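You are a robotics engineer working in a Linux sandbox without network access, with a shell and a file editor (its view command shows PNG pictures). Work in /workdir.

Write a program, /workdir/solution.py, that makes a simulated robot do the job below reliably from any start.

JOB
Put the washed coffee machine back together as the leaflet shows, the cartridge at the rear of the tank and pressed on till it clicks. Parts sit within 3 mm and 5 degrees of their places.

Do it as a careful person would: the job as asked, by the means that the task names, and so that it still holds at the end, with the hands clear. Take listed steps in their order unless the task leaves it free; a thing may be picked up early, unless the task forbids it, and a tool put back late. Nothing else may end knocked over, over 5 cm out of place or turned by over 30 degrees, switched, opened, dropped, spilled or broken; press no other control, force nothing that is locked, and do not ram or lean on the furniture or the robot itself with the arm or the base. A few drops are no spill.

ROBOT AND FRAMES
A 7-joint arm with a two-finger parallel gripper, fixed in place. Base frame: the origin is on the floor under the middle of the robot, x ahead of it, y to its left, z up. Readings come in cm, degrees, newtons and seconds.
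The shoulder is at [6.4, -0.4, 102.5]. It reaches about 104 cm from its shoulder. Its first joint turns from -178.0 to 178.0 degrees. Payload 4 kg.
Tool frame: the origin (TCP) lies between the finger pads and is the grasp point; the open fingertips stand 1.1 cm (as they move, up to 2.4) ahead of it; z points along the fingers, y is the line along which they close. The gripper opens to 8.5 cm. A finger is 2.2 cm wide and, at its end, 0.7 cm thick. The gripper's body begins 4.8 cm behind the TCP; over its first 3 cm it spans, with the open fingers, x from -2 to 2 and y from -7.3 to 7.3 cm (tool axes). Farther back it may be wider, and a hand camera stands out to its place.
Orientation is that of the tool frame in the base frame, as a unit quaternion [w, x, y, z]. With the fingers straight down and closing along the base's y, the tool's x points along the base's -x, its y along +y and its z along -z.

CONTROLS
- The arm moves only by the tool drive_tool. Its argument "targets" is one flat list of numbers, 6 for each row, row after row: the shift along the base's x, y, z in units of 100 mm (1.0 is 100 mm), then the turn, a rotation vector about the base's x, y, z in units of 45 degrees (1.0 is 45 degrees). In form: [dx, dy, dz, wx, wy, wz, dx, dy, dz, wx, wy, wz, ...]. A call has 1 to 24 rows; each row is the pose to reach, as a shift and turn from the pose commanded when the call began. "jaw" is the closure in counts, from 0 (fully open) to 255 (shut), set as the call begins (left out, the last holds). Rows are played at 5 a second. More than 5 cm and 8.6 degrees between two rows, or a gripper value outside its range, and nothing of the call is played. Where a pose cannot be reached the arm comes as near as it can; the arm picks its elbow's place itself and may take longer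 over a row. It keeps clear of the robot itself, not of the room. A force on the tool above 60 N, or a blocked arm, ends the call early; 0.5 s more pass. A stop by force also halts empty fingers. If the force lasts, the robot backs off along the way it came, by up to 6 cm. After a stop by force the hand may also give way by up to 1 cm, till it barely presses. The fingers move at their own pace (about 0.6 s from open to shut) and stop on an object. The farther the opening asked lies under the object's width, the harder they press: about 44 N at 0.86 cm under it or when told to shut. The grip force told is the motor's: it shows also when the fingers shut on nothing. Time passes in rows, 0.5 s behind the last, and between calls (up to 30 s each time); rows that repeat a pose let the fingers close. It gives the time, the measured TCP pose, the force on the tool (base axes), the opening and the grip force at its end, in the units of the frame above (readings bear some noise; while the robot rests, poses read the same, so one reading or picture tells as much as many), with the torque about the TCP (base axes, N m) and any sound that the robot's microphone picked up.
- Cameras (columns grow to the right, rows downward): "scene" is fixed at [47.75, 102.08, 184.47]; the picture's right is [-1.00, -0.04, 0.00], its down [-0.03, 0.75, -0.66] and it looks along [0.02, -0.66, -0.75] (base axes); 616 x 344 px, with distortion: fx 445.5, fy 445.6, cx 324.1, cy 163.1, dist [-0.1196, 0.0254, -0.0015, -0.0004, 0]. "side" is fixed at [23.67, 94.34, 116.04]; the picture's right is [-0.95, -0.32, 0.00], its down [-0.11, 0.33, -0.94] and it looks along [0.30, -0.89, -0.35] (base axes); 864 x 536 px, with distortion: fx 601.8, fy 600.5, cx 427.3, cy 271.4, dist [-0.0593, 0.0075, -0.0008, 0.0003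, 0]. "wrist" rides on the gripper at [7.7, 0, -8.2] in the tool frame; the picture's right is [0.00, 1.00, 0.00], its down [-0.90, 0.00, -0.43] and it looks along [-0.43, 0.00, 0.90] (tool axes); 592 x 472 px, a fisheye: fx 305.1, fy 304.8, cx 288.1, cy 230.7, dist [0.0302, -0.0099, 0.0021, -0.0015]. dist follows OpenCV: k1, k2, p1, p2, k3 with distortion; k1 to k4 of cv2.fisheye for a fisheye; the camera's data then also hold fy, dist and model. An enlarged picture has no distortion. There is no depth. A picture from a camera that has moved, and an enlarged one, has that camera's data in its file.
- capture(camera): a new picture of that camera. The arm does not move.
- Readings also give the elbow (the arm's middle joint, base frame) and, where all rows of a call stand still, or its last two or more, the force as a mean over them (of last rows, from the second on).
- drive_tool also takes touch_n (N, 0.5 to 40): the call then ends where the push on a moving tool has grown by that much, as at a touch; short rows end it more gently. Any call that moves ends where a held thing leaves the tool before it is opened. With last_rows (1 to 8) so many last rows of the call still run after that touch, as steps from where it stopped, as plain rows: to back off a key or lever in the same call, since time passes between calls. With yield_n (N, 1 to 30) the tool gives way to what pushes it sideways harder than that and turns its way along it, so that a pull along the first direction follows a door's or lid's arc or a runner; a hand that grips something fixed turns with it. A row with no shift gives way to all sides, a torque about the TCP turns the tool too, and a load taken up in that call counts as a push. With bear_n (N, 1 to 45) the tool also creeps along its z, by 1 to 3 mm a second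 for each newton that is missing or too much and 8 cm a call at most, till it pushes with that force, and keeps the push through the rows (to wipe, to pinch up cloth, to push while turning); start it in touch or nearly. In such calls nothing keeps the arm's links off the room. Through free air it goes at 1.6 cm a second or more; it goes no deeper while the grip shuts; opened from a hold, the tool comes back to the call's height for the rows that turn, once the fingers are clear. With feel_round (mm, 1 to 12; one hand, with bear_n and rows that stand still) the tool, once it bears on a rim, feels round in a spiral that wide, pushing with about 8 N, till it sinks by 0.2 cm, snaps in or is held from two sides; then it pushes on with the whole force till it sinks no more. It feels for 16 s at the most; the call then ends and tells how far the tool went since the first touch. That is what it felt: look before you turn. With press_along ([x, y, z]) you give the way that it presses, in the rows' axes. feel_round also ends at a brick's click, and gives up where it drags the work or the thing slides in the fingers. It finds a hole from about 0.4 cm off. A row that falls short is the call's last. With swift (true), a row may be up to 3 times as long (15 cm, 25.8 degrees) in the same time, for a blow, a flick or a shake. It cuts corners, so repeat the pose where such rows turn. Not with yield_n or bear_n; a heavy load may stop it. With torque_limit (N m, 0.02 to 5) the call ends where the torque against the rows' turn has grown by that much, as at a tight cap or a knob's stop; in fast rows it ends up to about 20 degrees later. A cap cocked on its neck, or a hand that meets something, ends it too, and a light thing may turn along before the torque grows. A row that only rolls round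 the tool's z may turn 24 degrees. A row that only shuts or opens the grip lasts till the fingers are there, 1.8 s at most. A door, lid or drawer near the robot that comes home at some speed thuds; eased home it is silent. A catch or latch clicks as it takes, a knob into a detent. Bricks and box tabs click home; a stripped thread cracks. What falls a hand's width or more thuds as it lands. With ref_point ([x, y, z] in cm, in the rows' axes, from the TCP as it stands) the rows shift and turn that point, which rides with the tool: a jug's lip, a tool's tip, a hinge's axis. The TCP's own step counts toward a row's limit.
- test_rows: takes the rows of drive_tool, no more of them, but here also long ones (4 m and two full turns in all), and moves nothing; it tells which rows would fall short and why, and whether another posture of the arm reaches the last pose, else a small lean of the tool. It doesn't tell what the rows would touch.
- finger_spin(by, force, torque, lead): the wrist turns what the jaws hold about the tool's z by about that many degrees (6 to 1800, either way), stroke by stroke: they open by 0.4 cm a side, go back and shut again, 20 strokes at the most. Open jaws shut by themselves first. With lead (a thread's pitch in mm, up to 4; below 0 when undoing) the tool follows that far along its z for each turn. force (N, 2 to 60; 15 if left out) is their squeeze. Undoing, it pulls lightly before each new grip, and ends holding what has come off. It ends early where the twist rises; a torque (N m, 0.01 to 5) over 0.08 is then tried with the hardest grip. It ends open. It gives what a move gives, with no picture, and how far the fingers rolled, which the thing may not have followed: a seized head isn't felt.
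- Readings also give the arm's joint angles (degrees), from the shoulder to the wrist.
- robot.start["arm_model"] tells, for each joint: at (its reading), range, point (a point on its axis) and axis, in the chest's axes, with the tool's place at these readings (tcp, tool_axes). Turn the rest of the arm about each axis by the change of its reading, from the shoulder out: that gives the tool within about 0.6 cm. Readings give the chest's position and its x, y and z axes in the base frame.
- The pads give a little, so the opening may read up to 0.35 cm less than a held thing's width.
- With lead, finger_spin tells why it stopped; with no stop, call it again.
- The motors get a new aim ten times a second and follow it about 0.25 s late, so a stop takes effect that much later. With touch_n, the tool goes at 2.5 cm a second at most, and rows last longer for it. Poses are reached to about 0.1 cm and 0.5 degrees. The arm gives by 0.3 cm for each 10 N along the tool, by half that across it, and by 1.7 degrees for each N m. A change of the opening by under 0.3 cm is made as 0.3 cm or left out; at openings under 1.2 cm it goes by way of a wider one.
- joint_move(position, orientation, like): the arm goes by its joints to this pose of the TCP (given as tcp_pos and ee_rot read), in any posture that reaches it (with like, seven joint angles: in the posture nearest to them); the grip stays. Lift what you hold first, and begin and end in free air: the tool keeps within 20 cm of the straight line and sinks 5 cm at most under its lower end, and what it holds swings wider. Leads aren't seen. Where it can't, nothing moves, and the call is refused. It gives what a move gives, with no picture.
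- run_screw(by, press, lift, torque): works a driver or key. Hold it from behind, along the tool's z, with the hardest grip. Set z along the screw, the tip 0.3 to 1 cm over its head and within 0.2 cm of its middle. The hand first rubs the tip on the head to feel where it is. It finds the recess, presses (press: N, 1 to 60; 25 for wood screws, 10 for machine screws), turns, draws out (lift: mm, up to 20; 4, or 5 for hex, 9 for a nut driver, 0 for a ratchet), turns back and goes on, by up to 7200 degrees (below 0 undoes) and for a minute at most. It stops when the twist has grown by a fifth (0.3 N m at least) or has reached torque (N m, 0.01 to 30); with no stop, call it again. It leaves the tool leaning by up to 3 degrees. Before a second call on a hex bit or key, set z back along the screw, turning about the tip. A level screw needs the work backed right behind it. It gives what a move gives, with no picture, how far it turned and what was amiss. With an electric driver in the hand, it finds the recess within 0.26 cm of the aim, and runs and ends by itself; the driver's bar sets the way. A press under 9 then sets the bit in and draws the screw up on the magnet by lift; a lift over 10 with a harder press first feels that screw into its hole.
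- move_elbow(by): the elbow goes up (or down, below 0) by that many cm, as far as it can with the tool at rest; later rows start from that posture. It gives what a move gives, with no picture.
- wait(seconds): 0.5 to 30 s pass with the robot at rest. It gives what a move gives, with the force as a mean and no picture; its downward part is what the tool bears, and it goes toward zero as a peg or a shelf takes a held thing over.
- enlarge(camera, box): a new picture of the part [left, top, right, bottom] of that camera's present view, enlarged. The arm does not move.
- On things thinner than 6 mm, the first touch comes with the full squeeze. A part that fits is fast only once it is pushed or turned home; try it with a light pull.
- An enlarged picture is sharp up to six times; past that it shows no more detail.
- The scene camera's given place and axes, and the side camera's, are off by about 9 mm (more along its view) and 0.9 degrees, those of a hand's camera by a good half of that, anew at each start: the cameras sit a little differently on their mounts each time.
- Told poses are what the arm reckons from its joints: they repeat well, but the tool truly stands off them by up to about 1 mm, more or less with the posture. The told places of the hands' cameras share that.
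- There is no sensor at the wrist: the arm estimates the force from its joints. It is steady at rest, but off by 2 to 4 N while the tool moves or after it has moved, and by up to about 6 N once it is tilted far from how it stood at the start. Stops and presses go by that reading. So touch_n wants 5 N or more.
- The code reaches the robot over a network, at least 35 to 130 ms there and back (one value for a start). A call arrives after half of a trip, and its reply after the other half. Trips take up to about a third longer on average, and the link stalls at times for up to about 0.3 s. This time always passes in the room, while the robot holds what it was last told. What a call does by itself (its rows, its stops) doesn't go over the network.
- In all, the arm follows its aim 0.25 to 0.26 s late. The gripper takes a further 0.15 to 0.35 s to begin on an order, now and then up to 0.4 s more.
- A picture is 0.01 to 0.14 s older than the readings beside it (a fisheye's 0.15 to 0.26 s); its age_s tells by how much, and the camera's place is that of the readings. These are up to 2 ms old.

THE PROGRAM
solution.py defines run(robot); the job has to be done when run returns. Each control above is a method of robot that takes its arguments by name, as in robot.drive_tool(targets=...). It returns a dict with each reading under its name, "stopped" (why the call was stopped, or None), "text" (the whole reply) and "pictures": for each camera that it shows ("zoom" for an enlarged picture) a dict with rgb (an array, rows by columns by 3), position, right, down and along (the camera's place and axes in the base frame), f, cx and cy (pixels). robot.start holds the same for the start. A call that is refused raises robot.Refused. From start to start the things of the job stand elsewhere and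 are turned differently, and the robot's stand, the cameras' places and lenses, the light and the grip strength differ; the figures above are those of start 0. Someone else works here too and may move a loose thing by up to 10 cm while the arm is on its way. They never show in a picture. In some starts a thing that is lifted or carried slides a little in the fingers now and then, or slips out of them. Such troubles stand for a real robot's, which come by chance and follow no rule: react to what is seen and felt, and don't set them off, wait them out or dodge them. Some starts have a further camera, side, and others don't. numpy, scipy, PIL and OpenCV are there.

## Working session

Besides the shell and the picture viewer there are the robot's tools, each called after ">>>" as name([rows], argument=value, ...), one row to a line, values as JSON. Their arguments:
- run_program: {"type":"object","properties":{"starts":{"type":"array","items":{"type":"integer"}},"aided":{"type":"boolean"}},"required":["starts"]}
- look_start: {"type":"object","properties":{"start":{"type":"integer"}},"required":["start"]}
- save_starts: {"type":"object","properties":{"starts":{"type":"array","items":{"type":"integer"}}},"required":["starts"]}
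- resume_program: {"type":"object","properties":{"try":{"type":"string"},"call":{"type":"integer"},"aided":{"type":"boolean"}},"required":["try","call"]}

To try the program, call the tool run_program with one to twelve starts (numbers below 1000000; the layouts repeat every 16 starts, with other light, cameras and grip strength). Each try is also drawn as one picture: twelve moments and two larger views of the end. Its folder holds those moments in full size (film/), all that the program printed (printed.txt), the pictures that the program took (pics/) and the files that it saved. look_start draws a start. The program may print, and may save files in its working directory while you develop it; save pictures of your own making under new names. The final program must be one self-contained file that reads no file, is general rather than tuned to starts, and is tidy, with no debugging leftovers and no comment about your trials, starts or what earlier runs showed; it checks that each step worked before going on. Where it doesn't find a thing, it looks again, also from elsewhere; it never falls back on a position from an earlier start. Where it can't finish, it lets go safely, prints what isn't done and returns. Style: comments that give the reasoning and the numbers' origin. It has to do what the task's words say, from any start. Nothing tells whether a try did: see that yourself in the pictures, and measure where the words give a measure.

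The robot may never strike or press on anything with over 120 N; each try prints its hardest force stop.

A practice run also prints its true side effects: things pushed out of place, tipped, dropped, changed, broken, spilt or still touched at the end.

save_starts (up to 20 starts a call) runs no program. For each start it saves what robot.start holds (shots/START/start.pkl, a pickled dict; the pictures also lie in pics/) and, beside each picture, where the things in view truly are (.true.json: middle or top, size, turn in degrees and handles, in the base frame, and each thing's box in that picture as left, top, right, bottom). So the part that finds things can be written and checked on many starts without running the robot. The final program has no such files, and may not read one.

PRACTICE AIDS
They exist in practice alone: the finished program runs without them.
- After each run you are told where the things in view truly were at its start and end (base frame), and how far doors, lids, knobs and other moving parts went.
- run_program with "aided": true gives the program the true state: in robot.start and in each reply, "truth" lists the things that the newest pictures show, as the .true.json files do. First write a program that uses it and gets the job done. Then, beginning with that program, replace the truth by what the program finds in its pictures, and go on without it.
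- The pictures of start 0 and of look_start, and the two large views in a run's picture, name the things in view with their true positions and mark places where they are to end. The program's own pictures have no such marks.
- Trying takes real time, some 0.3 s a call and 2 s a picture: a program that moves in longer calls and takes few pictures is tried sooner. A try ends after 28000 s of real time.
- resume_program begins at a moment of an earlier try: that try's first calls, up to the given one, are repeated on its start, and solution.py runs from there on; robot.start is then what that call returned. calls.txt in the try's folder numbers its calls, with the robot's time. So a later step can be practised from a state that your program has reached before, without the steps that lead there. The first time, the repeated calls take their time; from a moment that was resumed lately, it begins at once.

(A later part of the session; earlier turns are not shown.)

```bash
cd /workdir && cat src/c_vision.py
```

```text
from b_parts import *


# ----------------------------------------------------------------------------------------
# Pictures.
# ----------------------------------------------------------------------------------------
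def camera_pose(picture):
    return frame(picture['position'], picture['right'], picture['down'], picture['along'])


def lens_pixels(picture, points):
    """Where points, given in the camera's frame, fall in a picture that has lens distortion."""
    matrix = np.array([[picture['f'], 0, picture['cx']], [0, picture['fy'], picture['cy']], [0, 0, 1]])
    project = cv2.fisheye.projectPoints if picture['model'] == 'fisheye' else cv2.projectPoints
    points = np.ascontiguousarray(points, float).reshape(-1, 1, 3)
    return project(points, np.zeros(3), np.zeros(3), matrix, np.array(picture['dist'], float))[0][:, 0]


def sample(image, uv):
    """The image's values at the pixel positions in an array of rows by columns by 2."""
    uv = uv.astype(np.float32)
    return cv2.remap(image, uv[..., 0], uv[..., 1], cv2.INTER_LINEAR, borderMode=cv2.BORDER_REPLICATE)


def tones(rgb):
    """Log brightness, redness and blueness. A change of light or exposure only shifts these."""
    r, g, b = np.moveaxis(np.log(cv2.GaussianBlur(rgb.astype(np.float32), (0, 0), 1.0) + 8), -1, 0)
    return np.stack([(r + g + b) / 3, r - g, b - g], -1)


# How much the bare table varies in those three within a picture.
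TABLE_SPREAD = np.array([0.22, 0.025, 0.035], np.float32)


def table_likeness(tone, table):
    return np.exp(-0.5 * np.sum(((tone - table) / TABLE_SPREAD) ** 2, -1))


def table_tone(tone):
    """The commonest of the light ones among these tones: the floor and most parts are darker."""
    tone = tone[::len(tone) // 600 + 1]
    tone = tone[tone[:, 0] > np.percentile(tone[:, 0], 85) - 0.5]
    like = table_likeness(tone[:, None], tone)
    weights = like[like.sum(1).argmax()]
    return weights @ tone / weights.sum()


def find_table(pictures, hand):
    """The table's frame: the rectangle of its size that covers most of what has its colour.
    That is the commonest light colour within reach, on the side where the hand starts."""
    span = np.arange(-170, 171.0)
    x, y = np.meshgrid(span, span)
    ground = np.stack([x, y, np.full_like(x, TABLE_HEIGHT)], -1)
    in_reach = (np.abs(np.hypot(x, y) - 70) < 25) & (np.abs(wrap(heading((x, y)) - heading(hand))) < 50)
    evidence = np.zeros(x.shape, np.float32)
    for picture in pictures:
        local = apply(inv(camera_pose(picture)), ground)
        uv = lens_pixels(picture, local).reshape(*x.shape, 2)
        seen = (local[..., 2] > 0.6 * np.linalg.norm(local, axis=-1)) & np.all(
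            (uv > 0) & (uv < picture['rgb'].shape[1::-1]), -1)
        tone = sample(tones(picture['rgb']), uv)
        # Things hide parts of the table, so another colour tells less than its own does.
        evidence += seen * (table_likeness(tone, table_tone(tone[seen & in_reach])) - 0.15)
    best = (-np.inf, None)
    for yaw in range(0, 180, 2):
        turned = cv2.getRotationMatrix2D((170, 170), yaw, 1)
        cover = cv2.blur(cv2.warpAffine(evidence, turned, x.shape), tuple(2 * TABLE_HALF.astype(int) + 1))
        _, score, _, spot = cv2.minMaxLoc(cover)
        if score > best[0]:
            middle = cv2.invertAffineTransform(turned) @ [*spot, 1] - 170
            best = (score, shift(*middle, TABLE_HEIGHT) @ turn(Z, yaw))
    table = best[1]
    return table if table[:2, 1] @ table[:2, 3] > 0 else table @ turn(Z, 180)


class Camera:
    """The wrist camera. `mount` is how it truly sits against its told pose; see `fit`."""

    def __init__(self, robot, tool, table):
        self.robot, self.lens, self.table = robot, robot.start['pictures']['wrist'], table
        self.on_tool = inv(tool) @ camera_pose(self.lens)
        self.mount = np.eye(4)

    def view(self, tool, opening, middle, radius):
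        """An enlarged picture of the ball round `middle`, as far as the camera sees it."""
        local = apply(inv(tool @ self.on_tool), middle)
        size = np.array(self.lens['rgb'].shape[1::-1])
        half = np.clip(self.lens['f'] * np.arctan2(radius, np.linalg.norm(local)), 45, size[1] / 2 - 1)
        centre = np.clip(lens_pixels(self.lens, local)[0], half, size - half)
        box = [int(v) for v in (*(centre - half), *(centre + half))]
        picture = self.robot.enlarge(camera='wrist', box=box)['pictures']['zoom']
        return View(picture, self, tool, opening)


class View:
    """A picture without distortion, with the pose and opening that the hand had."""

    def __init__(self, picture, camera, tool, opening):
        self.rgb, self.camera, self.tool, self.maps = picture['rgb'], camera, tool, {}
        # The camera's told place is off against the TCP's by a millimetre or two that doesn't turn
        # with the hand, so it is reckoned from the TCP.
        self.told, self.f = camera_pose(picture), picture['f']
        self.told[:3, 3] = apply(tool, camera.on_tool[:3, 3])
        self.centre = np.array([picture['cx'], picture['cy']])
        self.size = np.array(self.rgb.shape[1::-1])
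        self.fingers = finger_model(round(opening, 1))

    @property
    def pose(self):
        return self.told @ self.camera.mount

    def light(self):
        """Log brightness makes edges in shade and in light alike; the offset holds the grain down."""
        return np.log(self.rgb.astype(np.float32) / 255 + 0.12)

    def tone(self):
        """The picture's tones less those of the table in it."""
        tone = tones(self.rgb)
        uv = np.stack(np.meshgrid(*[np.arange(4, size, 8) for size in self.size]), -1).reshape(-1, 2)
        table = self.camera.table
        spots = apply(inv(table), self.point_at(uv, table[2, 3]))
        uv = uv[np.all(np.abs(spots[:, :2]) < TABLE_HALF, 1)] if np.mean(np.abs(spots[:, :2]) < TABLE_HALF) > 0.6 else uv
        return tone - table_tone(tone[uv[:, 1], uv[:, 0]]).astype(np.float32)

    def point_at(self, uv, height):
        """Where the rays through these pixels reach that height."""
        pose = self.pose
        rays = (uv - self.centre) / self.f @ pose[:3, :2].T + pose[:3, 2]
        return pose[:3, 3] + rays * (height - pose[2, 3]) / np.minimum(rays[..., 2:], -1e-3)

    def nears(self, body, more=0.0):
        """Whether the ball round a body, made larger by `more`, reaches into the picture."""
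        middle = apply(body[1], body[0].middle)
        scale = self.scale(middle)
        off = np.abs(self.pixels(middle) - self.size / 2) - self.size / 2
        return scale < self.f / 3 and off.max() < (body[0].reach + more) * scale

    def pixels(self, points):
        local = apply(inv(self.pose), points)
        return local[..., :2] / np.maximum(local[..., 2:], 1e-3) * self.f + self.centre

    def scale(self, point):
        """Pixels to a centimetre at that point."""
        return self.f / max(apply(inv(self.pose), point)[2], 1e-3)

    def shows(self, points, bodies=()):
        """Which points are in the picture, and behind neither a finger nor a body (model, pose)."""
        uv = self.pixels(points)
        seen = np.all((uv > 3) & (uv < self.size - 4), 1)
        for model, pose in [(self.fingers, self.tool), *bodies]:
            back = inv(pose)
            seen[seen] = ~model.hides(apply(back, self.pose[:3, 3]), apply(back, points[seen]))
        return seen

    def edges(self, body, others):
        """The body's visible edges, a point every 5 pixels: points and directions in its own frame."""
        model, pose = body
        middle = apply(pose, model.middle)
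        contour = model.contour(apply(inv(pose), self.pose[:3, 3]), max(5 / self.scale(middle), model.reach / 60))
        seen = self.shows(apply(pose, contour['points']), [other for other in others if other is not body])
        return {key: value[seen] for key, value in contour.items()}

    def steps_across(self, uv, normals, reach):
        """The six strongest steps in colour along each normal: where (pixels), and how clear (0 to 1)."""
        offsets = np.arange(-reach, reach + 1.0)
        lines = uv[:, None] + offsets[:, None] * normals[:, None]
        beside = normals[:, None, ::-1] * [-1, 1]
        profile = sum(sample(self.light, lines + k * beside) for k in range(-2, 3)) / 5
        slope = np.linalg.norm(gaussian_filter1d(profile, 0.9, axis=1, order=1), axis=2)
        a, b, c = slope[:, :-2], slope[:, 1:-1], slope[:, 2:]
        peaks = np.where((b > a) & (b >= c), b, 0)
        places = offsets[1:-1] + np.clip(0.5 * (a - c) / np.minimum(a - 2 * b + c, -1e-9), -0.5, 0.5)
        best = np.argsort(-peaks, 1)[:, :6]
        return np.take_along_axis(places, best, 1), np.take_along_axis(peaks, best, 1)


# ----------------------------------------------------------------------------------------
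# Fitting a model's edges to pictures.
# ----------------------------------------------------------------------------------------
# The slope of log brightness, per pixel, at which an edge counts half: twice that of the grain.
FAINT_EDGE = 0.03
# A thing that is there has 0.6 to 0.9 of its edges borne out, a wrong guess mostly under 0.45.
GOOD, SURE, SEEN = 0.68, 0.58, 0.45


class Guess:
    """Bodies (model, pose) that move as one, and how far they may be off: `give` holds cm and
    degrees along and about the axes of the frame `about`. `fit` corrects the poses, and sets
    `support` to the share of their edges that the pictures bear out."""

    def __init__(self, bodies, give, about):
        self.bodies, self.give, self.about = list(bodies), np.array(give, float), about
        self.motion, self.support, self.count = np.eye(4), 0.0, 0

    @property
    def pose(self):
        return self.bodies[0][1]

    def move(self, motion):
        self.bodies = [(model, motion @ pose) for model, pose in self.bodies]
        self.about, self.motion = motion @ self.about, motion @ self.motion


def fit(views, guesses, others, spread=0.5, calibrate=False):
    """Moves the guesses till their edges lie on those in the pictures; `others` may hide them.
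    `spread` is how far from its model edge a picture edge is looked for at first (cm). With
    `calibrate`, which takes views from several sides, the camera's mount and the height that
    all the guesses stand at are corrected too."""
    camera = views[0].camera
    # The mount is said to be off by about 0.5 cm and 0.5 degrees.
    give = np.concatenate([guess.give for guess in guesses] + [calibrate * np.r_[[0.6] * 6, 2.0]])
    weights, total = 1 / np.maximum(give, 1e-4) ** 2, np.zeros(len(give))
    for step, width in enumerate(np.geomspace(spread, 0.04, 4 + int(4 * spread ** 0.5 * (1 + calibrate)))):
        if step % 2 == 0:
            bodies = [body for guess in guesses for body in guess.bodies] + others
            edges = [(view, g, b, view.edges(body, bodies)) for view in views
                     for g, guess in enumerate(guesses) for b, body in enumerate(guess.bodies) if view.nears(body)]
        rows = []
        for view, g, b, edge in edges:
            if len(edge['points']) > 3:
                own, common, *found = edge_rows(view, guesses[g].bodies[b][1], edge, guesses[g].about, width)
                slopes = np.zeros((len(own), len(give)))
                slopes[:, 6 * g:6 * g + 6], slopes[:, -7:] = own, common
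                rows.append((slopes, *found, np.full(len(own), g)))
        if not rows:
            return
        slopes, offsets, strength, widths, owner = (np.concatenate(column) for column in zip(*rows))
        clear = strength ** 2 / (strength ** 2 + FAINT_EDGE ** 2)
        change = np.zeros(len(give))
        for _ in range(4):
            # Each point weighs the steps near it, strong ones more, against having no edge at all.
            nearness = np.exp(-0.5 * ((offsets - (slopes @ change)[:, None]) / widths[:, None]) ** 2)
            belief = clear * (1 + np.minimum(strength / 0.1, 2)) * nearness
            belief /= belief.sum(1, keepdims=True) + 0.15
            # Neighbouring points share their errors, so ten of them count as one.
            weighted = slopes.T / widths ** 2 / 10
            change = np.linalg.solve(weighted * belief.sum(1) @ slopes + np.diag(weights),
                                     weighted @ np.sum(belief * offsets, 1) - weights * total)
        total += change
        borne_out = np.max(clear * nearness ** 0.5, 1)
        for g, guess in enumerate(guesses):
            guess.move(shift(0, 0, change[-1]) @ guess.about @ twist(change[6 * g:6 * g + 6]) @ inv(guess.about))
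            guess.count = np.sum(owner == g)
            # A few points prove little: ten without an edge are counted in.
            guess.support = borne_out[owner == g].sum() / (guess.count + 10)
        if calibrate:
            camera.mount = camera.mount @ twist(change[-7:-1])


def refine(views, guess, others, spread):
    """The best of several fits of a guess. The first keeps to the nearest edges, as a wide search
    may slide onto a neighbouring line; the others have to do clearly better. While the fit is
    poor, more are begun to either side along each way that the guess may give."""
    steps = [sign * 1.5 * guess.give * axis for axis in np.eye(6)[guess.give > 0.1] for sign in (-1, 1)]
    best = None
    for count, (step, width) in enumerate([(np.zeros(6), 0.12), (np.zeros(6), spread)] + [(s, 0.25) for s in steps]):
        if count > 1 and best.support > GOOD:
            break
        trial = copy.copy(guess)
        trial.move(guess.about @ twist(step) @ inv(guess.about))
        fit(views, [trial], others, width)
        if best is None or trial.support > best.support + 0.03:
            best = trial
    return best


def edge_rows(view, pose, edge, about, width):
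    """For each edge point: how it moves across its edge with its body's pose, and with the mount
    and the height; the steps found across it (cm), their strengths, and the width they count in."""
    points = apply(pose, edge['points'])
    uv = view.pixels(points)
    tangent = unit(view.pixels(points + 0.01 * edge['tangent'] @ pose[:3, :3].T) - uv)
    normals = tangent[:, ::-1] * [-1, 1]
    local = apply(inv(view.pose), points)
    scale = view.f / local[:, 2]
    offsets, strength = view.steps_across(uv, normals, min(int(3 * width * scale.mean()) + 4, 120))
    across = np.column_stack([normals, -np.sum(normals * local[:, :2], 1) / local[:, 2]])
    turned = across @ (inv(about) @ view.pose)[:3, :3].T
    own = np.hstack([turned, np.radians(np.cross(apply(inv(about), points), turned))])
    common = np.column_stack([-across, -np.radians(np.cross(local, across)), across @ view.pose[2, :3]])
    return own, common, offsets / scale[:, None], strength, np.maximum(width, 1 / scale)


# ----------------------------------------------------------------------------------------
# Searching pictures for a part.
# ----------------------------------------------------------------------------------------
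# The parts' colours as ranges of the three tones less the table's, from pictures in varied light.
COLOURS = {
    'dark': [(-9, -0.6), (-0.09, 0.02), (-0.02, 0.2)],
    'brown': [(-9, -0.5), (0.08, 0.55), (-0.4, 0.02)],
    'gold': [(-9, 9), (0.05, 0.7), (-9, -0.45)],
    'red': [(-1.5, 9), (0.22, 9), (-0.15, 0.15)],
    'blue': [(-1.5, 9), (-9, -0.16), (0.2, 9)],
    'teal': [(-1.1, -0.3), (-0.25, -0.06), (0.03, 0.2)],
    'glass': [(-0.7, -0.1), (-0.14, -0.03), (0.0, 0.08)],
    'steel': [(-0.9, 9), (-0.06, 0.005), (0.025, 0.13)],
    'white': [(-0.7, 9), (-0.035, 0.005), (0.025, 0.08)],
    'paper': [(-1.5, 9), (-0.06, 0.03), (0.025, 0.13)],
}
DIRECTIONS = 8
# A search covers tiles of this many cells to either side; a cell is a 22nd of the part's reach.
TILE = 20


def colour_match(tone, colour):
    """1 inside the colour's ranges, falling to 0 a little outside them."""
    low, high = np.array(COLOURS[colour], np.float32).T
    outside = np.maximum(low - tone, tone - high) / np.array([0.25, 0.03, 0.02], np.float32)
    return np.clip(1 - outside.max(-1), 0, 1)


def colour_support(views, body, others):
    """The share of the body's visible surface that has its colour in the pictures."""
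    model, pose = body
    points, face = model.surface(300)
    points, matches = apply(pose, points), [np.zeros(3)]
    for view in filter(lambda view: view.nears(body), views):
        seen = model.facing(apply(inv(pose), view.pose[:3, 3]))[face]
        seen[seen] = view.shows(points[seen], [body, *others])
        tone = sample(view.tone, view.pixels(points)[None])[0]
        matches += [colour_match(tone[seen & (model.colours[face] == colour)], colour)
                    for colour in set(model.colours)]
    return float(np.concatenate(matches).mean())


def feature_maps(view, level):
    """The picture, shrunk by 2 ** (level / 2), as maps of how well each spot suits an edge of
    each direction, each colour, and the lack of each colour (0 to 100)."""
    if level not in view.maps:
        size = tuple(np.round(view.size / 2 ** (level / 2)).astype(int))
        light = cv2.resize(view.light, size, interpolation=cv2.INTER_AREA)
        gx, gy = (cv2.Sobel(light, cv2.CV_32F, *order) / 8 for order in ((1, 0), (0, 1)))
        power = np.sum(gx ** 2 + gy ** 2, -1)
        maps = []
        for angle in np.arange(DIRECTIONS) * np.pi / DIRECTIONS:
            share = np.sum((gx * np.cos(angle) + gy * np.sin(angle)) ** 2, -1) / (power + 1e-9)
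            edge = cv2.dilate(share ** 3 * power / (power + (1.5 * FAINT_EDGE) ** 2), np.ones((3, 3)))
            # Where there are edges all round, as in print, one more means little.
            maps.append(edge - 0.5 * cv2.blur(edge, (15, 15)))
        tone = cv2.resize(view.tone, size, interpolation=cv2.INTER_AREA)
        colours = [colour_match(tone, colour) for colour in COLOURS]
        maps = (100 * np.clip(maps + colours + [1 - colour for colour in colours], 0, 1)).astype(np.uint8)
        view.maps[level] = np.pad(maps, ((0, 0), (2 * TILE + 1,) * 2, (2 * TILE + 1,) * 2), constant_values=20)
    return view.maps[level]


@functools.lru_cache(maxsize=None)
def template(model, direction):
    """A model as seen from a direction: 64 edge points, their directions, and 48 points for
    colour with their maps' numbers, the last 16 of them just outside the outline."""
    eye = model.middle + 6 * model.reach * unit(direction)
    contour = model.contour(eye, model.reach / 25)
    points, face = model.surface(400)
    seen = model.facing(eye)[face] & ~model.hides(eye, points)
    beside = contour['points'] + contour['out'] * model.reach / 8
    free = ~model.hides(eye, beside + model.reach * unit(beside - eye) * 2)

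    def evenly(among, count):
        return np.flatnonzero(among)[np.linspace(0, np.sum(among) - 1, count).astype(int)]

    edge, inside, outside = evenly(np.ones(len(free)), 64), evenly(seen, 32), evenly(free, 16)
    maps = [DIRECTIONS + list(COLOURS).index(model.colours[f]) for f in np.r_[face[inside], contour['face'][outside]]]
    return (contour['points'][edge], contour['tangent'][edge], np.concatenate([points[inside], beside[outside]]),
            np.array(maps) + len(COLOURS) * (np.arange(48) >= 32))


def match_tile(view, model, poses, cell):
    """Slides the pictures of a model at these poses over a tile. Returns the best score and pose."""
    middle = apply(poses[0], model.middle)
    level = max(0, round(2 * np.log2(cell * view.scale(middle))))
    maps, zoom = feature_maps(view, level), 2 ** (level / 2)
    sights = np.einsum('nji,j->ni', poses[:, :3, :3], unit(view.pose[:3, 3] - middle))
    points, tangents, spots, spot_maps = (np.array(column) for column in zip(
        *[template(model, tuple(np.round(3 * sight))) for sight in sights]))

    def pixels(local):
        return view.pixels(local @ poses[:, :3, :3].transpose(0, 2, 1) + poses[:, None, :3, 3])

    run = pixels(points + 0.01 * tangents) - pixels(points)
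    edge_maps = np.round(np.arctan2(run[..., 0], -run[..., 1]) / np.pi * DIRECTIONS).astype(int) % DIRECTIONS
    windows = np.lib.stride_tricks.sliding_window_view(maps, (2 * TILE + 1,) * 2, axis=(1, 2))
    corner = np.round((pixels(np.concatenate([points, spots], 1)) + 0.5) / zoom + TILE + 0.5).astype(int)
    corner = np.clip(corner, 0, np.array(windows.shape[2:0:-1]) - 1)
    scores = windows[np.hstack([edge_maps, spot_maps]), corner[..., 1], corner[..., 0]].sum(1, dtype=np.uint16)
    best, row, column = np.unravel_index(scores.argmax(), scores.shape)
    found = view.point_at(view.pixels(middle) + zoom * (np.array([column, row]) - TILE), middle[2])
    return scores.max() / 100 / corner.shape[1], shift(found - middle) @ poses[best]


def search(views, part, rests, around, radius, table):
    """Rough poses of a part resting on the table within the radius, the best first."""
    model = part.model
    cell = max(model.reach / 22, 0.17)
    pitch = 1.8 * TILE * cell
    span = np.arange(-np.ceil(radius / pitch - 0.5), np.ceil(radius / pitch - 0.5) + 1) * pitch
    found = []
    for rest in rests:
        # Turning an upright part by a turn that leaves it the same shows nothing new.
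        turns = part.turns if abs(rest[2, 2]) > 0.99 else 1
        turned = np.array([turn(Z, yaw) @ rest for yaw in (np.arange(0, 360 / turns, 7.5) if turns else [0])])
        for x, y in itertools.product(span, span):
            spot = apply(inv(table), around)[:2] + (x, y)
            if np.hypot(x, y) < radius + pitch / 2 and np.all(np.abs(spot) < TABLE_HALF + pitch / 4):
                poses = shift(apply(table, (*spot, 0))) @ turned
                middle = apply(poses[0], model.middle)
                found += [match_tile(view, model, poses, cell) for view in views
                          if view.nears((model, poses[0]), pitch / 2 - model.reach)
                          and view.scale(middle) * cell > 0.7]
    return [pose for _, pose in sorted(found, key=lambda match: -match[0])]
```

```bash
cd /workdir && cat src/d_arm.py src/e_scene.py
```

```text
from c_vision import *


# ----------------------------------------------------------------------------------------
# The arm.
# ----------------------------------------------------------------------------------------
class Trouble(Exception):
    """A step didn't go as it should; the message says what was seen or felt."""


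class Missing(Trouble):
    """A thing can't be found, so that trying again is of no use."""


# Shoulder to elbow, elbow to wrist and wrist to TCP, from the robot's arm model.
UPPER_ARM, FOREARM, HAND = 42.08, 31.43, 30.95
# The wrist is kept 0.9 cm short of the stretched arm and 2 cm short of the folded one.
FARTHEST, NEAREST = 72.6, 26.5
# A row may take 5 cm and 8.6 degrees; a call 24 rows.
ROW_CM, ROW_DEGREES, ROWS = 4.0, 7.0, 24
FINGERS_DOWN = turn(X, 180)


def line(a, b, count=20):
    """Poses along the straight way from a to b."""
    spin = rotvec(b @ inv(a))
    return np.array([shift(a[:3, 3] + u * (b - a)[:3, 3]) @ twist(np.r_[0, 0, 0, u * spin]) @ shift(-a[:3, 3]) @ a
                     for u in np.linspace(0, 1, count)])


def paced(way, pace=ROW_CM):
    """Rows along a way of closely spaced poses. It starts and ends with a half step, so that
    corners aren't cut and a held part isn't jerked."""
    turns = Rotation.from_matrix(way[:, :3, :3])
    lengths = np.maximum(np.linalg.norm(np.diff(way[:, :3, 3], axis=0), axis=1) / pace,
                         np.degrees((turns[1:] * turns[:-1].inv()).magnitude()) / ROW_DEGREES) + 1e-6
    gone = np.r_[0, np.cumsum(lengths)]
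    count = int(np.ceil(gone[-1]))
    marks = np.r_[(np.arange(count) + 0.5) / count, 1] * gone[-1]
    rows = np.tile(np.eye(4), (len(marks), 1, 1))
    rows[:, :3, :3] = Slerp(gone, turns)(marks).as_matrix()
    rows[:, :3, 3] = np.column_stack([np.interp(marks, gone, way[:, k, 3]) for k in range(3)])
    return rows


def elbow_up(wrist):
    """For wrist points, from the shoulder: the elbow, the forearm's direction and the elbow's axis."""
    span = np.linalg.norm(wrist, axis=-1, keepdims=True)
    out = wrist / span
    side = unit(np.cross(Z, out))
    ahead = (UPPER_ARM ** 2 - FOREARM ** 2 + span ** 2) / (2 * span)
    elbow = ahead * out + np.sqrt(np.maximum(UPPER_ARM ** 2 - ahead ** 2, 0)) * np.cross(out, side)
    return elbow, unit(wrist - elbow), side


class Arm:
    """Moves the robot and keeps its latest readings."""

    def __init__(self, robot):
        self.robot = robot
        model, self.chest = robot.start['arm_model'], np.array(robot.start['chest position'])
        self.joints = list(zip(self.chest + model['point'], unit(model['axis']), model['at']))
        self.first_pose = frame(self.chest + model['tcp'], *model['tool_axes'])
        self.shoulder = self.chest + [*model['point'][0][:2], model['point'][1][2]]
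        self.clicks = 0
        self.note(robot.start)

    def note(self, reply):
        w, x, y, z = reply['ee_rot']
        self.pose = frame(reply['tcp_pos'], *Rotation.from_quat([x, y, z, w]).as_matrix().T)
        self.opening = float(np.clip(reply['gripper_width'], 0, FULL_OPENING))
        self.force = np.array(reply.get('mean force', reply['contact_force']), float)
        self.angles, self.stopped = np.array(reply['joint angles']), reply['stopped']
        self.clicks += any(word in str(reply.get('heard')) for word in ('snap', 'click'))

    # ------------------------------------------------------------------ reach
    def wrist(self, poses):
        return poses[..., :3, 3] - HAND * poses[..., :3, 2] - self.shoulder

    def posture(self, poses, like=0.0):
        """Tool poses as the arm has them with its elbow up: the wrist's bearing, radius and height
        from the shoulder, and its roll, bend and spin (the last three joints). The arm's limits
        are plain bounds on these, so it can follow any straight line between two postures. Of
        the wrist's two ways to bend, it is the one whose roll is nearer to `like`."""
        x, z, wrist = poses[..., :3, 0], poses[..., :3, 2], self.wrist(poses)
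        _, fore, side = elbow_up(wrist)
        hinge = unit(np.cross(fore, z))
        usual = side * np.cos(np.radians(like)) + np.cross(side, fore) * np.sin(np.radians(like))
        hinge = hinge * np.where(np.sum(hinge * usual, -1, keepdims=True) < 0, -1, 1)

        def angle(a, b, c):
            return np.degrees(np.arctan2(np.sum(a * b, -1), np.sum(a * c, -1)))

        return np.stack([angle(wrist, Y, X), np.linalg.norm(wrist[..., :2], axis=-1), wrist[..., 2],
                         angle(hinge, np.cross(side, fore), side), angle(z, np.cross(hinge, fore), fore),
                         angle(x, hinge, np.cross(z, hinge))], -1)

    def pose_of(self, posture):
        bearing, radius, height, roll, bend, spin = posture
        wrist = radius * radial(bearing) + height * Z
        _, fore, side = elbow_up(wrist)
        hinge = apply(turn(fore, -roll), side)
        z = apply(turn(hinge, bend), fore)
        x = apply(turn(z, -spin), np.cross(z, hinge))
        return frame(self.shoulder + wrist + HAND * z, x, np.cross(z, x), z)

    def angles_for(self, pose, like=0.0):
        """The joint angles of a pose's posture."""
        bearing, _, _, roll, bend, spin = self.posture(pose, like)
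        elbow, fore, _ = elbow_up(self.wrist(pose))
        return np.array([bearing, heading((elbow[2], elbow @ radial(bearing))), 0, angle_between(elbow, fore), roll, bend, spin])

    def forward(self, angles):
        """The tool's poses for rows of joint angles."""
        poses = np.eye(4)
        for (point, axis, at), column in zip(self.joints, angles.T):
            poses = poses @ shift(point) @ np.array([turn(axis, angle - at) for angle in column]) @ shift(-point)
        return poses @ self.first_pose

    def strain(self, poses):
        """What each tool pose costs the arm: 0 if it is easy, infinite if it is out of reach. The
        limits leave room, as the arm moves its elbow and that changes the wrist's angles."""
        _, radius, height, roll, bend, spin = np.moveaxis(self.posture(poses), -1, 0)
        span = np.hypot(radius, height)
        out = np.linalg.norm(poses[..., :2, 3] - self.shoulder[:2], axis=-1)
        cost = 0
        for value, easy, limit in ((span, 67, FARTHEST), (span, 34, NEAREST), (bend, 100, 114), (bend, -25, -90),
                                   (np.abs(bend), 28, 14), (np.abs(roll), 50, 115), (np.abs(spin), 100, 155),
                                   (out, 28, 20), (radius, 28, 20)):
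            share = np.maximum((value - easy) / (limit - easy), 0)
            cost = cost + np.where(share > 1, np.inf, 1.5 * share ** 2)
        return cost

    def rise(self, pose, by):
        """A way up from a pose. It draws in as far as the wrist needs to reach, and leans out where
        the wrist would bend too far. Where it would come straight, at which the arm swings its
        elbow round, the wrist is kept as it is; the hand then swings up by half as much again."""
        if by <= 0:
            return pose[None]
        first = self.posture(pose)
        for stiff in (False, True):
            way = []
            for height in np.linspace(0, by / 1.5 if stiff else by, 8)[1:]:
                up = shift(0, 0, height) @ pose
                _, radius, level = self.posture(up)[:3]
                limits = np.sqrt(np.maximum(np.array([NEAREST + 1, FARTHEST - 0.2]) ** 2 - level ** 2, 20 ** 2))
                inward = self.wrist(up) * [1, 1, 0] * (np.clip(radius, *limits) / radius - 1)
                way.append(np.minimum(self.posture(shift(inward) @ up, first[3]), [999, 999, 999, 999, 114, 999]))
            way = np.array(way)
            if stiff:
                way[:, 3:] = first[3:]
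            if (np.min(way[:, 4] * np.sign(first[4])) > min(abs(first[4]), 24) - 1
                    and np.abs(way[:, 3] - first[3]).max() < 45 and np.abs(way[:, 5]).max() < 160):
                break
        return np.array([pose] + [self.pose_of(posture) for posture in way])

    # ------------------------------------------------------------------ moves
    def drive(self, **arguments):
        try:
            self.note(self.robot.drive_tool(**arguments))
        except self.robot.Refused as refusal:
            raise Trouble(f'a move was refused: {refusal}')

    def play(self, poses, **options):
        """Drives through the poses; tells whether it got to the last. Each call's rows count from
        the measured pose, which takes out what the arm sags under a load."""
        poses = list(poses)
        while poses:
            rows = np.array([np.r_[pose[:3, 3] - self.pose[:3, 3], rotvec(pose @ inv(self.pose))]
                             for pose in poses[:ROWS]])
            # Far round, rotation vectors lie farther apart than the turns they stand for.
            too_far = np.linalg.norm(np.diff(rows[:, 3:], axis=0), axis=1) > 8.3
            count = 1 + np.argmax(too_far) if too_far.any() else len(rows)
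            targets = (rows[:count] / np.repeat([10, 45], 3)).ravel().tolist()
            self.drive(targets=targets, **options)
            miss = inv(poses[count - 1]) @ self.pose
            if self.stopped or np.linalg.norm(miss[:3, 3]) > 0.8 or np.linalg.norm(rotvec(miss)) > 1.3:
                return False
            poses = poses[count:]
        return True

    def glide(self, pose, pace=2.0, **options):
        """Goes straight to a pose nearby and comes to rest there."""
        return self.play([*paced(line(self.pose, pose, 2), pace), pose], **options)

    def open_to(self, opening):
        """Sets the fingers and stands still till they are there (1.4 s, with their delay)."""
        jaw = int(round(255 * np.clip(1 - opening / FULL_OPENING, 0, 1)))
        self.drive(targets=[0.0] * 6 * 5, jaw=jaw)

    def bear(self, force, **options):
        """Presses straight down with that force for 1.6 s."""
        self.drive(targets=[0.0] * 6 * 8, bear_n=force, press_along=[0, 0, -1], **options)

    def swing(self, angles, pose):
        """Goes by the joints, through rows of angles, to the pose that they end at. This is what
        keeps the elbow up. Each move stays so near its chord that it needs no detour."""
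        way = self.forward(angles)
        ends = way[[0, -1], :3, 3]
        aside = np.linalg.norm(way[:, :3, 3] - np.linspace(*ends, len(way)), axis=1).max()
        bent = np.abs(angles - np.linspace(*angles[[0, -1]], len(way))).max() > 2
        if len(way) > 4 and (bent or aside > 14 or way[:, 2, 3].min() < ends[:, 2].min() - 3):
            half = len(way) // 2
            return self.swing(angles[:half + 1], way[half]) and self.swing(angles[half:], pose)
        try:
            self.note(self.robot.joint_move(position=pose[:3, 3].tolist(), like=angles[-1].tolist(),
                                            orientation=np.roll(Rotation.from_matrix(pose[:3, :3]).as_quat(), 1).tolist()))
        except self.robot.Refused:
            return self.play(paced(np.array([self.pose, *way[1:-1], pose])))
        return not self.stopped
from d_arm import *


# ----------------------------------------------------------------------------------------
# Where things are, and ways between them.
# ----------------------------------------------------------------------------------------
def placed(poses, balls):
    """Balls given in a frame, for each of that frame's poses."""
    centres = balls[..., :3] @ np.swapaxes(poses[..., :3, :3], -1, -2) + poses[..., None, :3, 3]
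    return np.concatenate([centres, np.broadcast_to(balls[..., 3:], (*centres.shape[:-1], 1))], -1)


def gaps_to(model, pose, balls, most):
    """How far each ball is from a thing; no more is told than `most`."""
    gaps = np.full(balls.shape[:-1], float(most))
    local = apply(inv(pose), balls[..., :3])
    outside = np.abs(local - model.middle) - model.half
    near = np.maximum(np.maximum(outside[..., 0], outside[..., 1]), outside[..., 2]) - balls[..., 3] < most
    gaps[near] = np.minimum(model.distance(local[near]) - balls[..., 3][near], most)
    return gaps


class Scene:
    """The table and the poses of the things on it. A part in the hand is not among them.
    `bases` tells for parts in the machine or the block which of the two they are in.
    `failed` holds tool poses at which something went wrong."""

    def __init__(self, table):
        self.table, self.poses, self.bases, self.failed = table, {}, {}, []

    @property
    def height(self):
        return self.table[2, 3]

    def group(self, name):
        """A thing and the parts that are in it."""
        return [name] + [part for part, base in self.bases.items() if base == name]

    def bodies(self, names=None, without=()):
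        return [(PARTS[name].model, self.poses[name]) for name in (self.poses if names is None else names)
                if name not in without]

    def move(self, name, motion):
        for part in self.group(name):
            self.poses[part] = motion @ self.poses[part]

    def remove(self, name):
        self.bases.pop(name, None)
        return self.poses.pop(name, None)

    def safe_height(self, balls):
        """How high each ball has to pass, given that a thing may have been moved by 10 cm since it
        was seen: over the loose parts (12 cm), and near the machine over that too. Until the
        leaflet is found, that (26 cm) may stand anywhere."""
        safe = np.full(balls.shape[:-1], self.height + (13 if 'leaflet' in self.poses else 29))
        if 'machine' in self.poses:
            top = max(apply(pose, model.points)[:, 2].max() for model, pose in self.bodies(self.group('machine')))
            outside = np.abs(apply(inv(self.poses['machine']), balls[..., :3])) - PARTS['machine'].model.half
            near = np.linalg.norm(np.maximum(outside[..., :2], 0), axis=-1) < 10 + balls[..., 3]
            safe[near] = np.maximum(safe[near], top + 1)
        return safe

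    def clearance(self, balls, without=(), most=3.0, table_spare=0.0):
        """The least gap of each set of balls to the table, the room and the things. Walls and a
        counter stand just past the table's ends and back."""
        if not balls.size:
            return np.zeros(balls.shape[:-2])
        x, y, z = np.moveaxis(apply(inv(self.table), balls[..., :3]), -1, 0)
        room = np.minimum(TABLE_HALF[0] - np.abs(x), TABLE_HALF[1] - y) - balls[..., 3]
        gaps = np.minimum(room, (z - balls[..., 3]) * (1 + table_spare))
        flat = balls.reshape(-1, 4)
        low, high = (flat[:, :3] - flat[:, 3:]).min(0), (flat[:, :3] + flat[:, 3:]).max(0)
        for model, pose in self.bodies(without=without):
            middle = apply(pose, model.middle)
            if np.linalg.norm(middle - np.clip(middle, low, high)) < model.reach + most:
                gaps = np.minimum(gaps, gaps_to(model, pose, balls, most))
        return np.minimum(gaps.min(-1), most)


def shunning(poses, failed):
    """An added cost for tool poses within 2 cm and 15 degrees of ones that led to trouble."""
    return sum(2.0 * ((np.linalg.norm(poses[:, :3, 3] - pose[:3, 3], axis=1) < 2)
                      & (np.sum(poses[:, :3, :3] * pose[:3, :3], (1, 2)) > 1 + 2 * np.cos(np.radians(15))))
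               for pose in failed)


def arm_balls(arm, poses, balls):
    """The hand's balls at each pose, and the forearm's, which may pass low over the machine."""
    wrist = arm.wrist(poses)[..., None, :]
    forearm = arm.shoulder + wrist + np.array([[0.2], [0.4], [0.6]]) * (elbow_up(wrist)[0] - wrist)
    forearm = np.concatenate([forearm, np.full((*forearm.shape[:-1], 1), 5.0)], -1)
    return np.concatenate([placed(poses, balls), forearm], -2)


def route(arm, scene, goal, hands, may_rise=True):
    """A way up, joint angles that swing over, and a way down to a pose. `hands` are the hand's
    balls as its fingers move, which they do before it goes down. It is the lowest route that keeps
    2.5 cm from everything, or as near to that as its ends allow, and that over a distance stays
    above the scene's safe height. None if none is free."""
    ends, held = np.array([arm.pose, goal]), [hands[0], hands[0], np.concatenate(hands), hands[-1]]
    lowest = [np.min(placed(pose, balls) @ [0, 0, 1, -1]) for pose, balls in zip(ends, held[1:])]
    lowest[0] = lowest[0] if may_rise else np.inf
    near = np.linalg.norm((goal - arm.pose)[:2, 3]) < 6 and np.linalg.norm(rotvec(goal @ inv(arm.pose))) < 30
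    heights, best = [0] * bool(near) + list(scene.height + np.arange(14.5, 52, 3)), (-np.inf, None)
    for detour, height in itertools.product((False, True), heights):
        up, down = (arm.rise(pose, height - low if height - low > 0.7 else 0) for pose, low in zip(ends, lowest))
        first = arm.angles if len(up) == 1 else arm.angles_for(up[-1], arm.angles[4])
        last = arm.angles_for(down[-1], arm.posture(goal)[3])
        between = (first + last) / 2
        if detour:
            # A hand that swings out too far near an end of the table does that over its middle.
            between[0] = heading(scene.table[:3, 3] - arm.shoulder)
        angles = np.concatenate([np.linspace(first, between, 21), np.linspace(between, last, 21)[1:]])
        legs = [np.concatenate([leg[:1], paced(leg, 2.0)]) if len(leg) > 1 else leg
                for leg in (up, arm.forward(angles), down[-1:], down[::-1])]
        around = [arm_balls(arm, leg, balls) for leg, balls in zip(legs, held)]
        gaps = np.concatenate([scene.clearance(leg) for leg in around])
        gone = np.linalg.norm(np.concatenate(legs)[:, None, :3, 3] - ends[:, :3, 3], axis=-1)
        spare = np.min(gaps - np.minimum(2.5, np.min(gaps[[0, -1]] + 0.1 * gone, 1)))
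        if not near:
            spare -= 0.1 * max(0, *[np.max(scene.safe_height(leg) - leg @ [0, 0, 1, -1]) for leg in around[1:3]])
        if gaps.min() > min(0.3, gaps[0], gaps[-1]) - 0.1 and spare - 0.5 * detour > best[0] + 0.02:
            best = (spare - 0.5 * detour, (up, angles, down[::-1]))
        if best[0] > -0.15 - 0.5 * detour:
            break
    return best[1]


@functools.lru_cache(maxsize=None)
def sight_frames():
    """Frames whose z looks down at the origin, up to 50 degrees off the vertical, rolled all round."""
    return np.array([turn(radial(side), slant) @ turn(Z, roll) @ FINGERS_DOWN
                     for slant in range(0, 51, 10) for side in range(0, 360 if slant else 1, 30)
                     for roll in range(0, 360, 20)])


def viewpoints(arm, scene, camera, target, distance, balls):
    """Tool poses that put the target 14 degrees above the middle of the wrist picture, clear of
    the fingers, with their costs and their lines of sight."""
    sights = sight_frames()
    poses = shift(target) @ sights @ shift(0, 0, -distance) @ turn(X, -14) @ inv(camera.on_tool)
    cost = arm.strain(poses) + np.abs(arm.posture(poses)[:, 5]) / 200 + shunning(poses, scene.failed)
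    fit_for_it = np.isfinite(cost)
    poses, cost, sights = poses[fit_for_it], cost[fit_for_it], sights[fit_for_it]
    clear = scene.clearance(arm_balls(arm, poses, balls), most=4) >= 4
    return poses[clear], cost[clear], sights[clear, :3, 2]
```

```bash
cd /workdir && cat src/f_plan.py
```

```text
from e_scene import *


# ----------------------------------------------------------------------------------------
# Choosing grips. A part has to be held in a way that suits both where it lies and where it is
# to go. Where there is none, it is set down on the way and taken again.
# ----------------------------------------------------------------------------------------
# The open fingers stand this far off each side of a part: three times the camera's usual error.
# Where room is short, as in the machine, less has to do.
GAP, TIGHT_GAP = 0.5, 0.3
# The hand comes in along its fingers from this far, where the camera sees past their tips.
APPROACH = 6.0
# How far the fingertips pass a site, how far it is off the pads' middle line, and the cost of that.
BITES = [(2.0, 0, 0), (1.3, 0, 0.1), (0.8, 0, 0.3), (0.5, 0, 0.7),
         (0.8, 0.5, 0.7), (0.8, -0.5, 0.7), (0.45, 0.6, 1.3), (0.45, -0.6, 1.3), (0.35, 0.8, 2.0), (0.35, -0.8, 2.0)]
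# Setting a part down and taking it again costs as much as a poor grip.
REGRIP = 3.0


def opened(width, gap=GAP):
    return min(round(width + 2 * gap, 1), FULL_OPENING)


def hands(openings):
    """The hand's balls for each of these openings."""
    return np.array([hand_balls(round(float(opening), 1)) for opening in openings])


@functools.lru_cache(maxsize=None)
def grips(name):
    """All the ways to hold a part: tool poses in its frame, their widths and their costs."""
    part, found = PARTS[name], []
    for site in part.sites:
        z = unit(np.cross(site.across, np.cross(-Z if abs(site.across[2]) < 0.9 else X, site.across)))
        poses, costs = zip(*[(frame(site.point, np.cross(y, z), y, z) @ turn(Y, lean)
                              @ shift(side, 0, bite - fingertip(site.width)), site.cost + cost)
                             for y in (site.across, -site.across) for lean in range(0, 360, 10)
                             for bite, side, cost in BITES])
        poses, costs = np.array(poses), np.array(costs)
        # Nothing but the pads may touch the part, neither on the way in nor while they shut.
        for opening, back in [(site.width + 0.4, 0)] + [(opened(site.width), back) for back in (0, 1.5, 3, APPROACH)]:
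            balls = placed(poses @ shift(0, 0, -back), hand_balls(round(opening, 1)))
            free = gaps_to(part.model, np.eye(4), balls, 0.3).min(-1) > (0.25 if back else 0.1)
            poses, costs = poses[free], costs[free]
        found.append((poses, np.full(len(poses), site.width), costs))
    return [np.concatenate(column) for column in zip(*found)]


class Station:
    """A place for a part, in its `base` or on the table; it comes in straight down by `depth`.
    `cost` holds what each grip (a column) costs there in each way that the hand may stand (a
    row). At first that is only the strain on the arm; `check` adds the nearness of other things."""

    def __init__(self, planner, pose, base=None, depth=0.0):
        self.planner, self.pose, self.base, self.depth = planner, pose, base, depth
        self.approach, self.gap = (APPROACH / 2, TIGHT_GAP) if base == 'machine' else (APPROACH, planner.gap)
        falls = np.arange(0, planner.part.fall + 0.1, 0.5) if base else [0]
        likenesses = planner.part.likenesses()
        if planner.name == 'pipe' and not base:
            # Its ends are alike, so where it lies either may become its top.
            likenesses = [*likenesses, *(shift(2 * planner.part.model.middle) @ turn(X, 180) @ likenesses)]
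        self.ways = [(shift(0, 0, fall) @ pose @ likeness, roll, fall)
                     for likeness in likenesses for roll in planner.rolls for fall in falls]
        self.seated = np.array([fall == 0 for _, _, fall in self.ways])
        tools = np.array([self.tool(way, slice(None)) for way in range(len(self.ways))])
        _, _, up = np.moveaxis(tools[..., 2, :3], -1, 0)
        tips = tools[..., 2, 3] + up * fingertip(planner.widths) - 1.1 * np.abs(tools[..., 2, 0])
        likely = (up < 0.1) & (tips > planner.scene.height + 0.1)
        tools, arm = tools[likely], planner.arm
        self.cost = np.full(likely.shape, np.inf, np.float32)
        # An upright hand sees and feels best.
        self.cost[likely] = (np.max([arm.strain(poses) for poses in (tools, *self.ends(tools))], 0)
                             + (angle_between(tools[:, :3, 2], -Z) / 60) ** 2 + shunning(tools, planner.scene.failed))
        self.cost += np.array([[(roll / 6) ** 2 + 0.7 * fall] for _, roll, fall in self.ways])
        self.checked = ~np.isfinite(self.cost).any(0)

    def tool(self, way, grip):
        pose, roll, _ = self.ways[way]
        return pose @ self.planner.grips[grip] @ shift(0, 0, 1.5) @ turn(X, roll) @ shift(0, 0, -1.5)

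    def ends(self, tools):
        """Where the hand is, clear of the station, without the part and with it."""
        return tools @ shift(0, 0, -self.approach), shift(0, 0, self.depth + 1.2) @ tools

    def check(self, chosen):
        planner = self.planner
        ways, columns = np.nonzero(np.isfinite(self.cost[:, chosen]))
        columns = chosen[columns]
        tools = np.array([self.tool(way, grip) for way, grip in zip(ways, columns)])
        shut, wide = hands(planner.widths[columns]), hands(opened(w, self.gap) for w in planner.widths[columns])
        back, above = self.ends(tools)
        gaps = np.full(len(tools), 1.5)
        for poses, balls in ((tools, wide), (tools, shut), (tools @ shift(0, 0, -2), wide), (back, wide),
                             (shift(0, 0, self.depth / 2) @ tools, shut), (above, shut)):
            free = gaps > 0.2
            # The table is flat and its height is known well, so the hand may go nearer to it.
            gaps[free] = np.minimum(gaps[free], planner.scene.clearance(
                arm_balls(planner.arm, poses[free], balls[free]), [planner.name], 1.5, table_spare=0.6))
        self.cost[ways, columns] += np.where(gaps > 0.2, 2 * (1 - gaps / 1.5) ** 2, np.inf)
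        self.checked[chosen] = True


class Planner:
    """Finds the cheapest way to get a part to its seat, from where it lies or, with `held` (the
    tool's pose in its frame, and the width), from the hand."""

    def __init__(self, arm, scene, name, held=None):
        self.arm, self.scene, self.name, self.part, self.held = arm, scene, name, PARTS[name], held
        self.grips, self.widths, self.costs = grips(name)
        self.block = scene.poses.get('block')
        if held:
            self.grips, self.widths, self.costs = (
                np.concatenate([[own], rest]) for own, rest in zip((*held, 0), grips(name)))

    def next_step(self, seat, to_seat=True):
        """The station that the hand goes to next, the part's pose and the tool's there, and the
        grip's width. Without `to_seat` a held part is set down in any case."""
        # Rolling the hand about its x gains reach, but the part has to tip as it is taken or let go.
        for self.gap, self.rolls in ((GAP, [0]), (TIGHT_GAP, [0, -2, 2]), (GAP, [0, -4, 4, -8, 8, -14, 14])):
            start = None if self.held else self.present()
            goal = Station(self, seat, 'machine', self.part.depth)
            best = self.cheapest(start, goal, []) if to_seat else (np.inf, None)
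            if best[0] > 2.5 * REGRIP:
                best = min(best, self.cheapest(start, goal, self.stopovers(), to_seat), key=lambda plan: plan[0])
            if np.isfinite(best[0]):
                self.total, self.path = best
                station, grip = self.path[0]
                way = np.where(station.seated | bool(self.held), station.cost[:, grip], np.inf).argmin()
                return station, station.ways[way][0], station.tool(way, grip), self.widths[grip], self.grips[grip]
        raise Trouble(f'no grip gets the {self.name} to its place')

    def present(self):
        base = self.scene.bases.get(self.name)
        return Station(self, self.scene.poses[self.name], base, {'machine': self.part.depth, 'block': BLOCK_DEPTH}.get(base, 0))

    def stopovers(self):
        """Free places on the table in easy reach, and the holes in the block that suit the part."""
        scene, part = self.scene, self.part
        x, y = np.meshgrid(np.arange(-46, 47, 2.0), np.arange(-28, 15, 2.0))
        spots = apply(scene.table, np.column_stack([x.ravel(), y.ravel(), np.ones(x.size)]))
        radius = np.linalg.norm(spots[:, :2] - self.arm.shoulder[:2], axis=1)
        room = np.full(len(spots), 14.0)
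        for model, pose in scene.bodies(without=[self.name]):
            room = np.minimum(room, gaps_to(model, pose, np.column_stack([spots, 0 * radius]), 14))
        merit = np.where(room > np.linalg.norm(part.model.half[:2]) + 2.5, room - np.abs(radius - 50) / 3, -np.inf)
        stations = []
        for _ in range(4):
            if not np.isfinite(merit.max()):
                break
            spot = spots[merit.argmax()] - Z
            for rest in part.rests[:part.steady]:
                turns = part.turns if abs(rest[2, 2]) > 0.99 else 1
                if room[merit.argmax()] > np.abs(apply(rest, part.model.points)[:, :2]).max() + 2.5:
                    stations += [Station(self, shift(spot) @ turn(Z, yaw) @ rest)
                                 for yaw in (np.arange(0, 360 / turns, 45) if turns else [0])]
            merit[np.linalg.norm(spots - spot, axis=1) < 12] = -np.inf
        if self.name in BLOCK_HOLES and 'block' in scene.poses:
            stations += [Station(self, scene.poses['block'] @ BLOCK_HOLES[self.name] @ turn(Z, yaw), 'block', BLOCK_DEPTH)
                         for yaw in (range(0, 360, 30) if part.turns else [0])]
        return stations

    def cheapest(self, start, goal, stopovers, to_seat=True):
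        """The cost and the (station, grip) steps of the best plan with up to two stopovers. Plans
        are made on what is known, and what they rely on is then checked, till one holds."""
        stations = [goal, *stopovers] + [start] * (not self.held)
        first = np.where(np.arange(len(self.grips)) == 0, 0, np.inf)

        def rows(station):
            # Unchecked grips are expected to cost a little more, or all would be checked in turn.
            return np.array([station.cost.min(0), station.cost[station.seated].min(0)]) + 0.7 * ~station.checked

        put, take = table = np.stack([rows(station) for station in stations], 1)
        between = slice(1, 1 + len(stopovers))
        while True:
            # onward[n][s, g]: the cost from bringing the part to station s in grip g, with n stopovers left.
            onward = []
            left = np.r_[0, np.full(len(stopovers), np.inf)]
            for _ in range(3):
                onward.append(put[:len(left)] + self.costs + left[:, None])
                left[1:] = REGRIP + (take[between] + onward[-1].min(0)).min(1)
            if not to_seat:
                onward[-1][0] = np.inf
            path, through = [], []
            here, taking = start, (first if self.held else take[-1])
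            total = np.min(taking + onward[-1].min(0))
            if not np.isfinite(total):
                return np.inf, None
            for ahead in onward[::-1]:
                costs = taking + ahead
                index, grip = np.unravel_index(costs.argmin(), costs.shape)
                for station in filter(None, (here, stations[index])):
                    path.append((station, grip))
                    through.append(costs[index])
                here, taking = stations[index], take[index]
                if here is goal:
                    break
            if all(station.checked[grip] for station, grip in path):
                return total, path
            for (station, grip), costs in zip(path, through):
                if not station.checked[grip]:
                    order = np.argsort(costs)
                    station.check(order[~station.checked[order] & np.isfinite(costs[order])][:16])
                    table[:, stations.index(station)] = rows(station)
```

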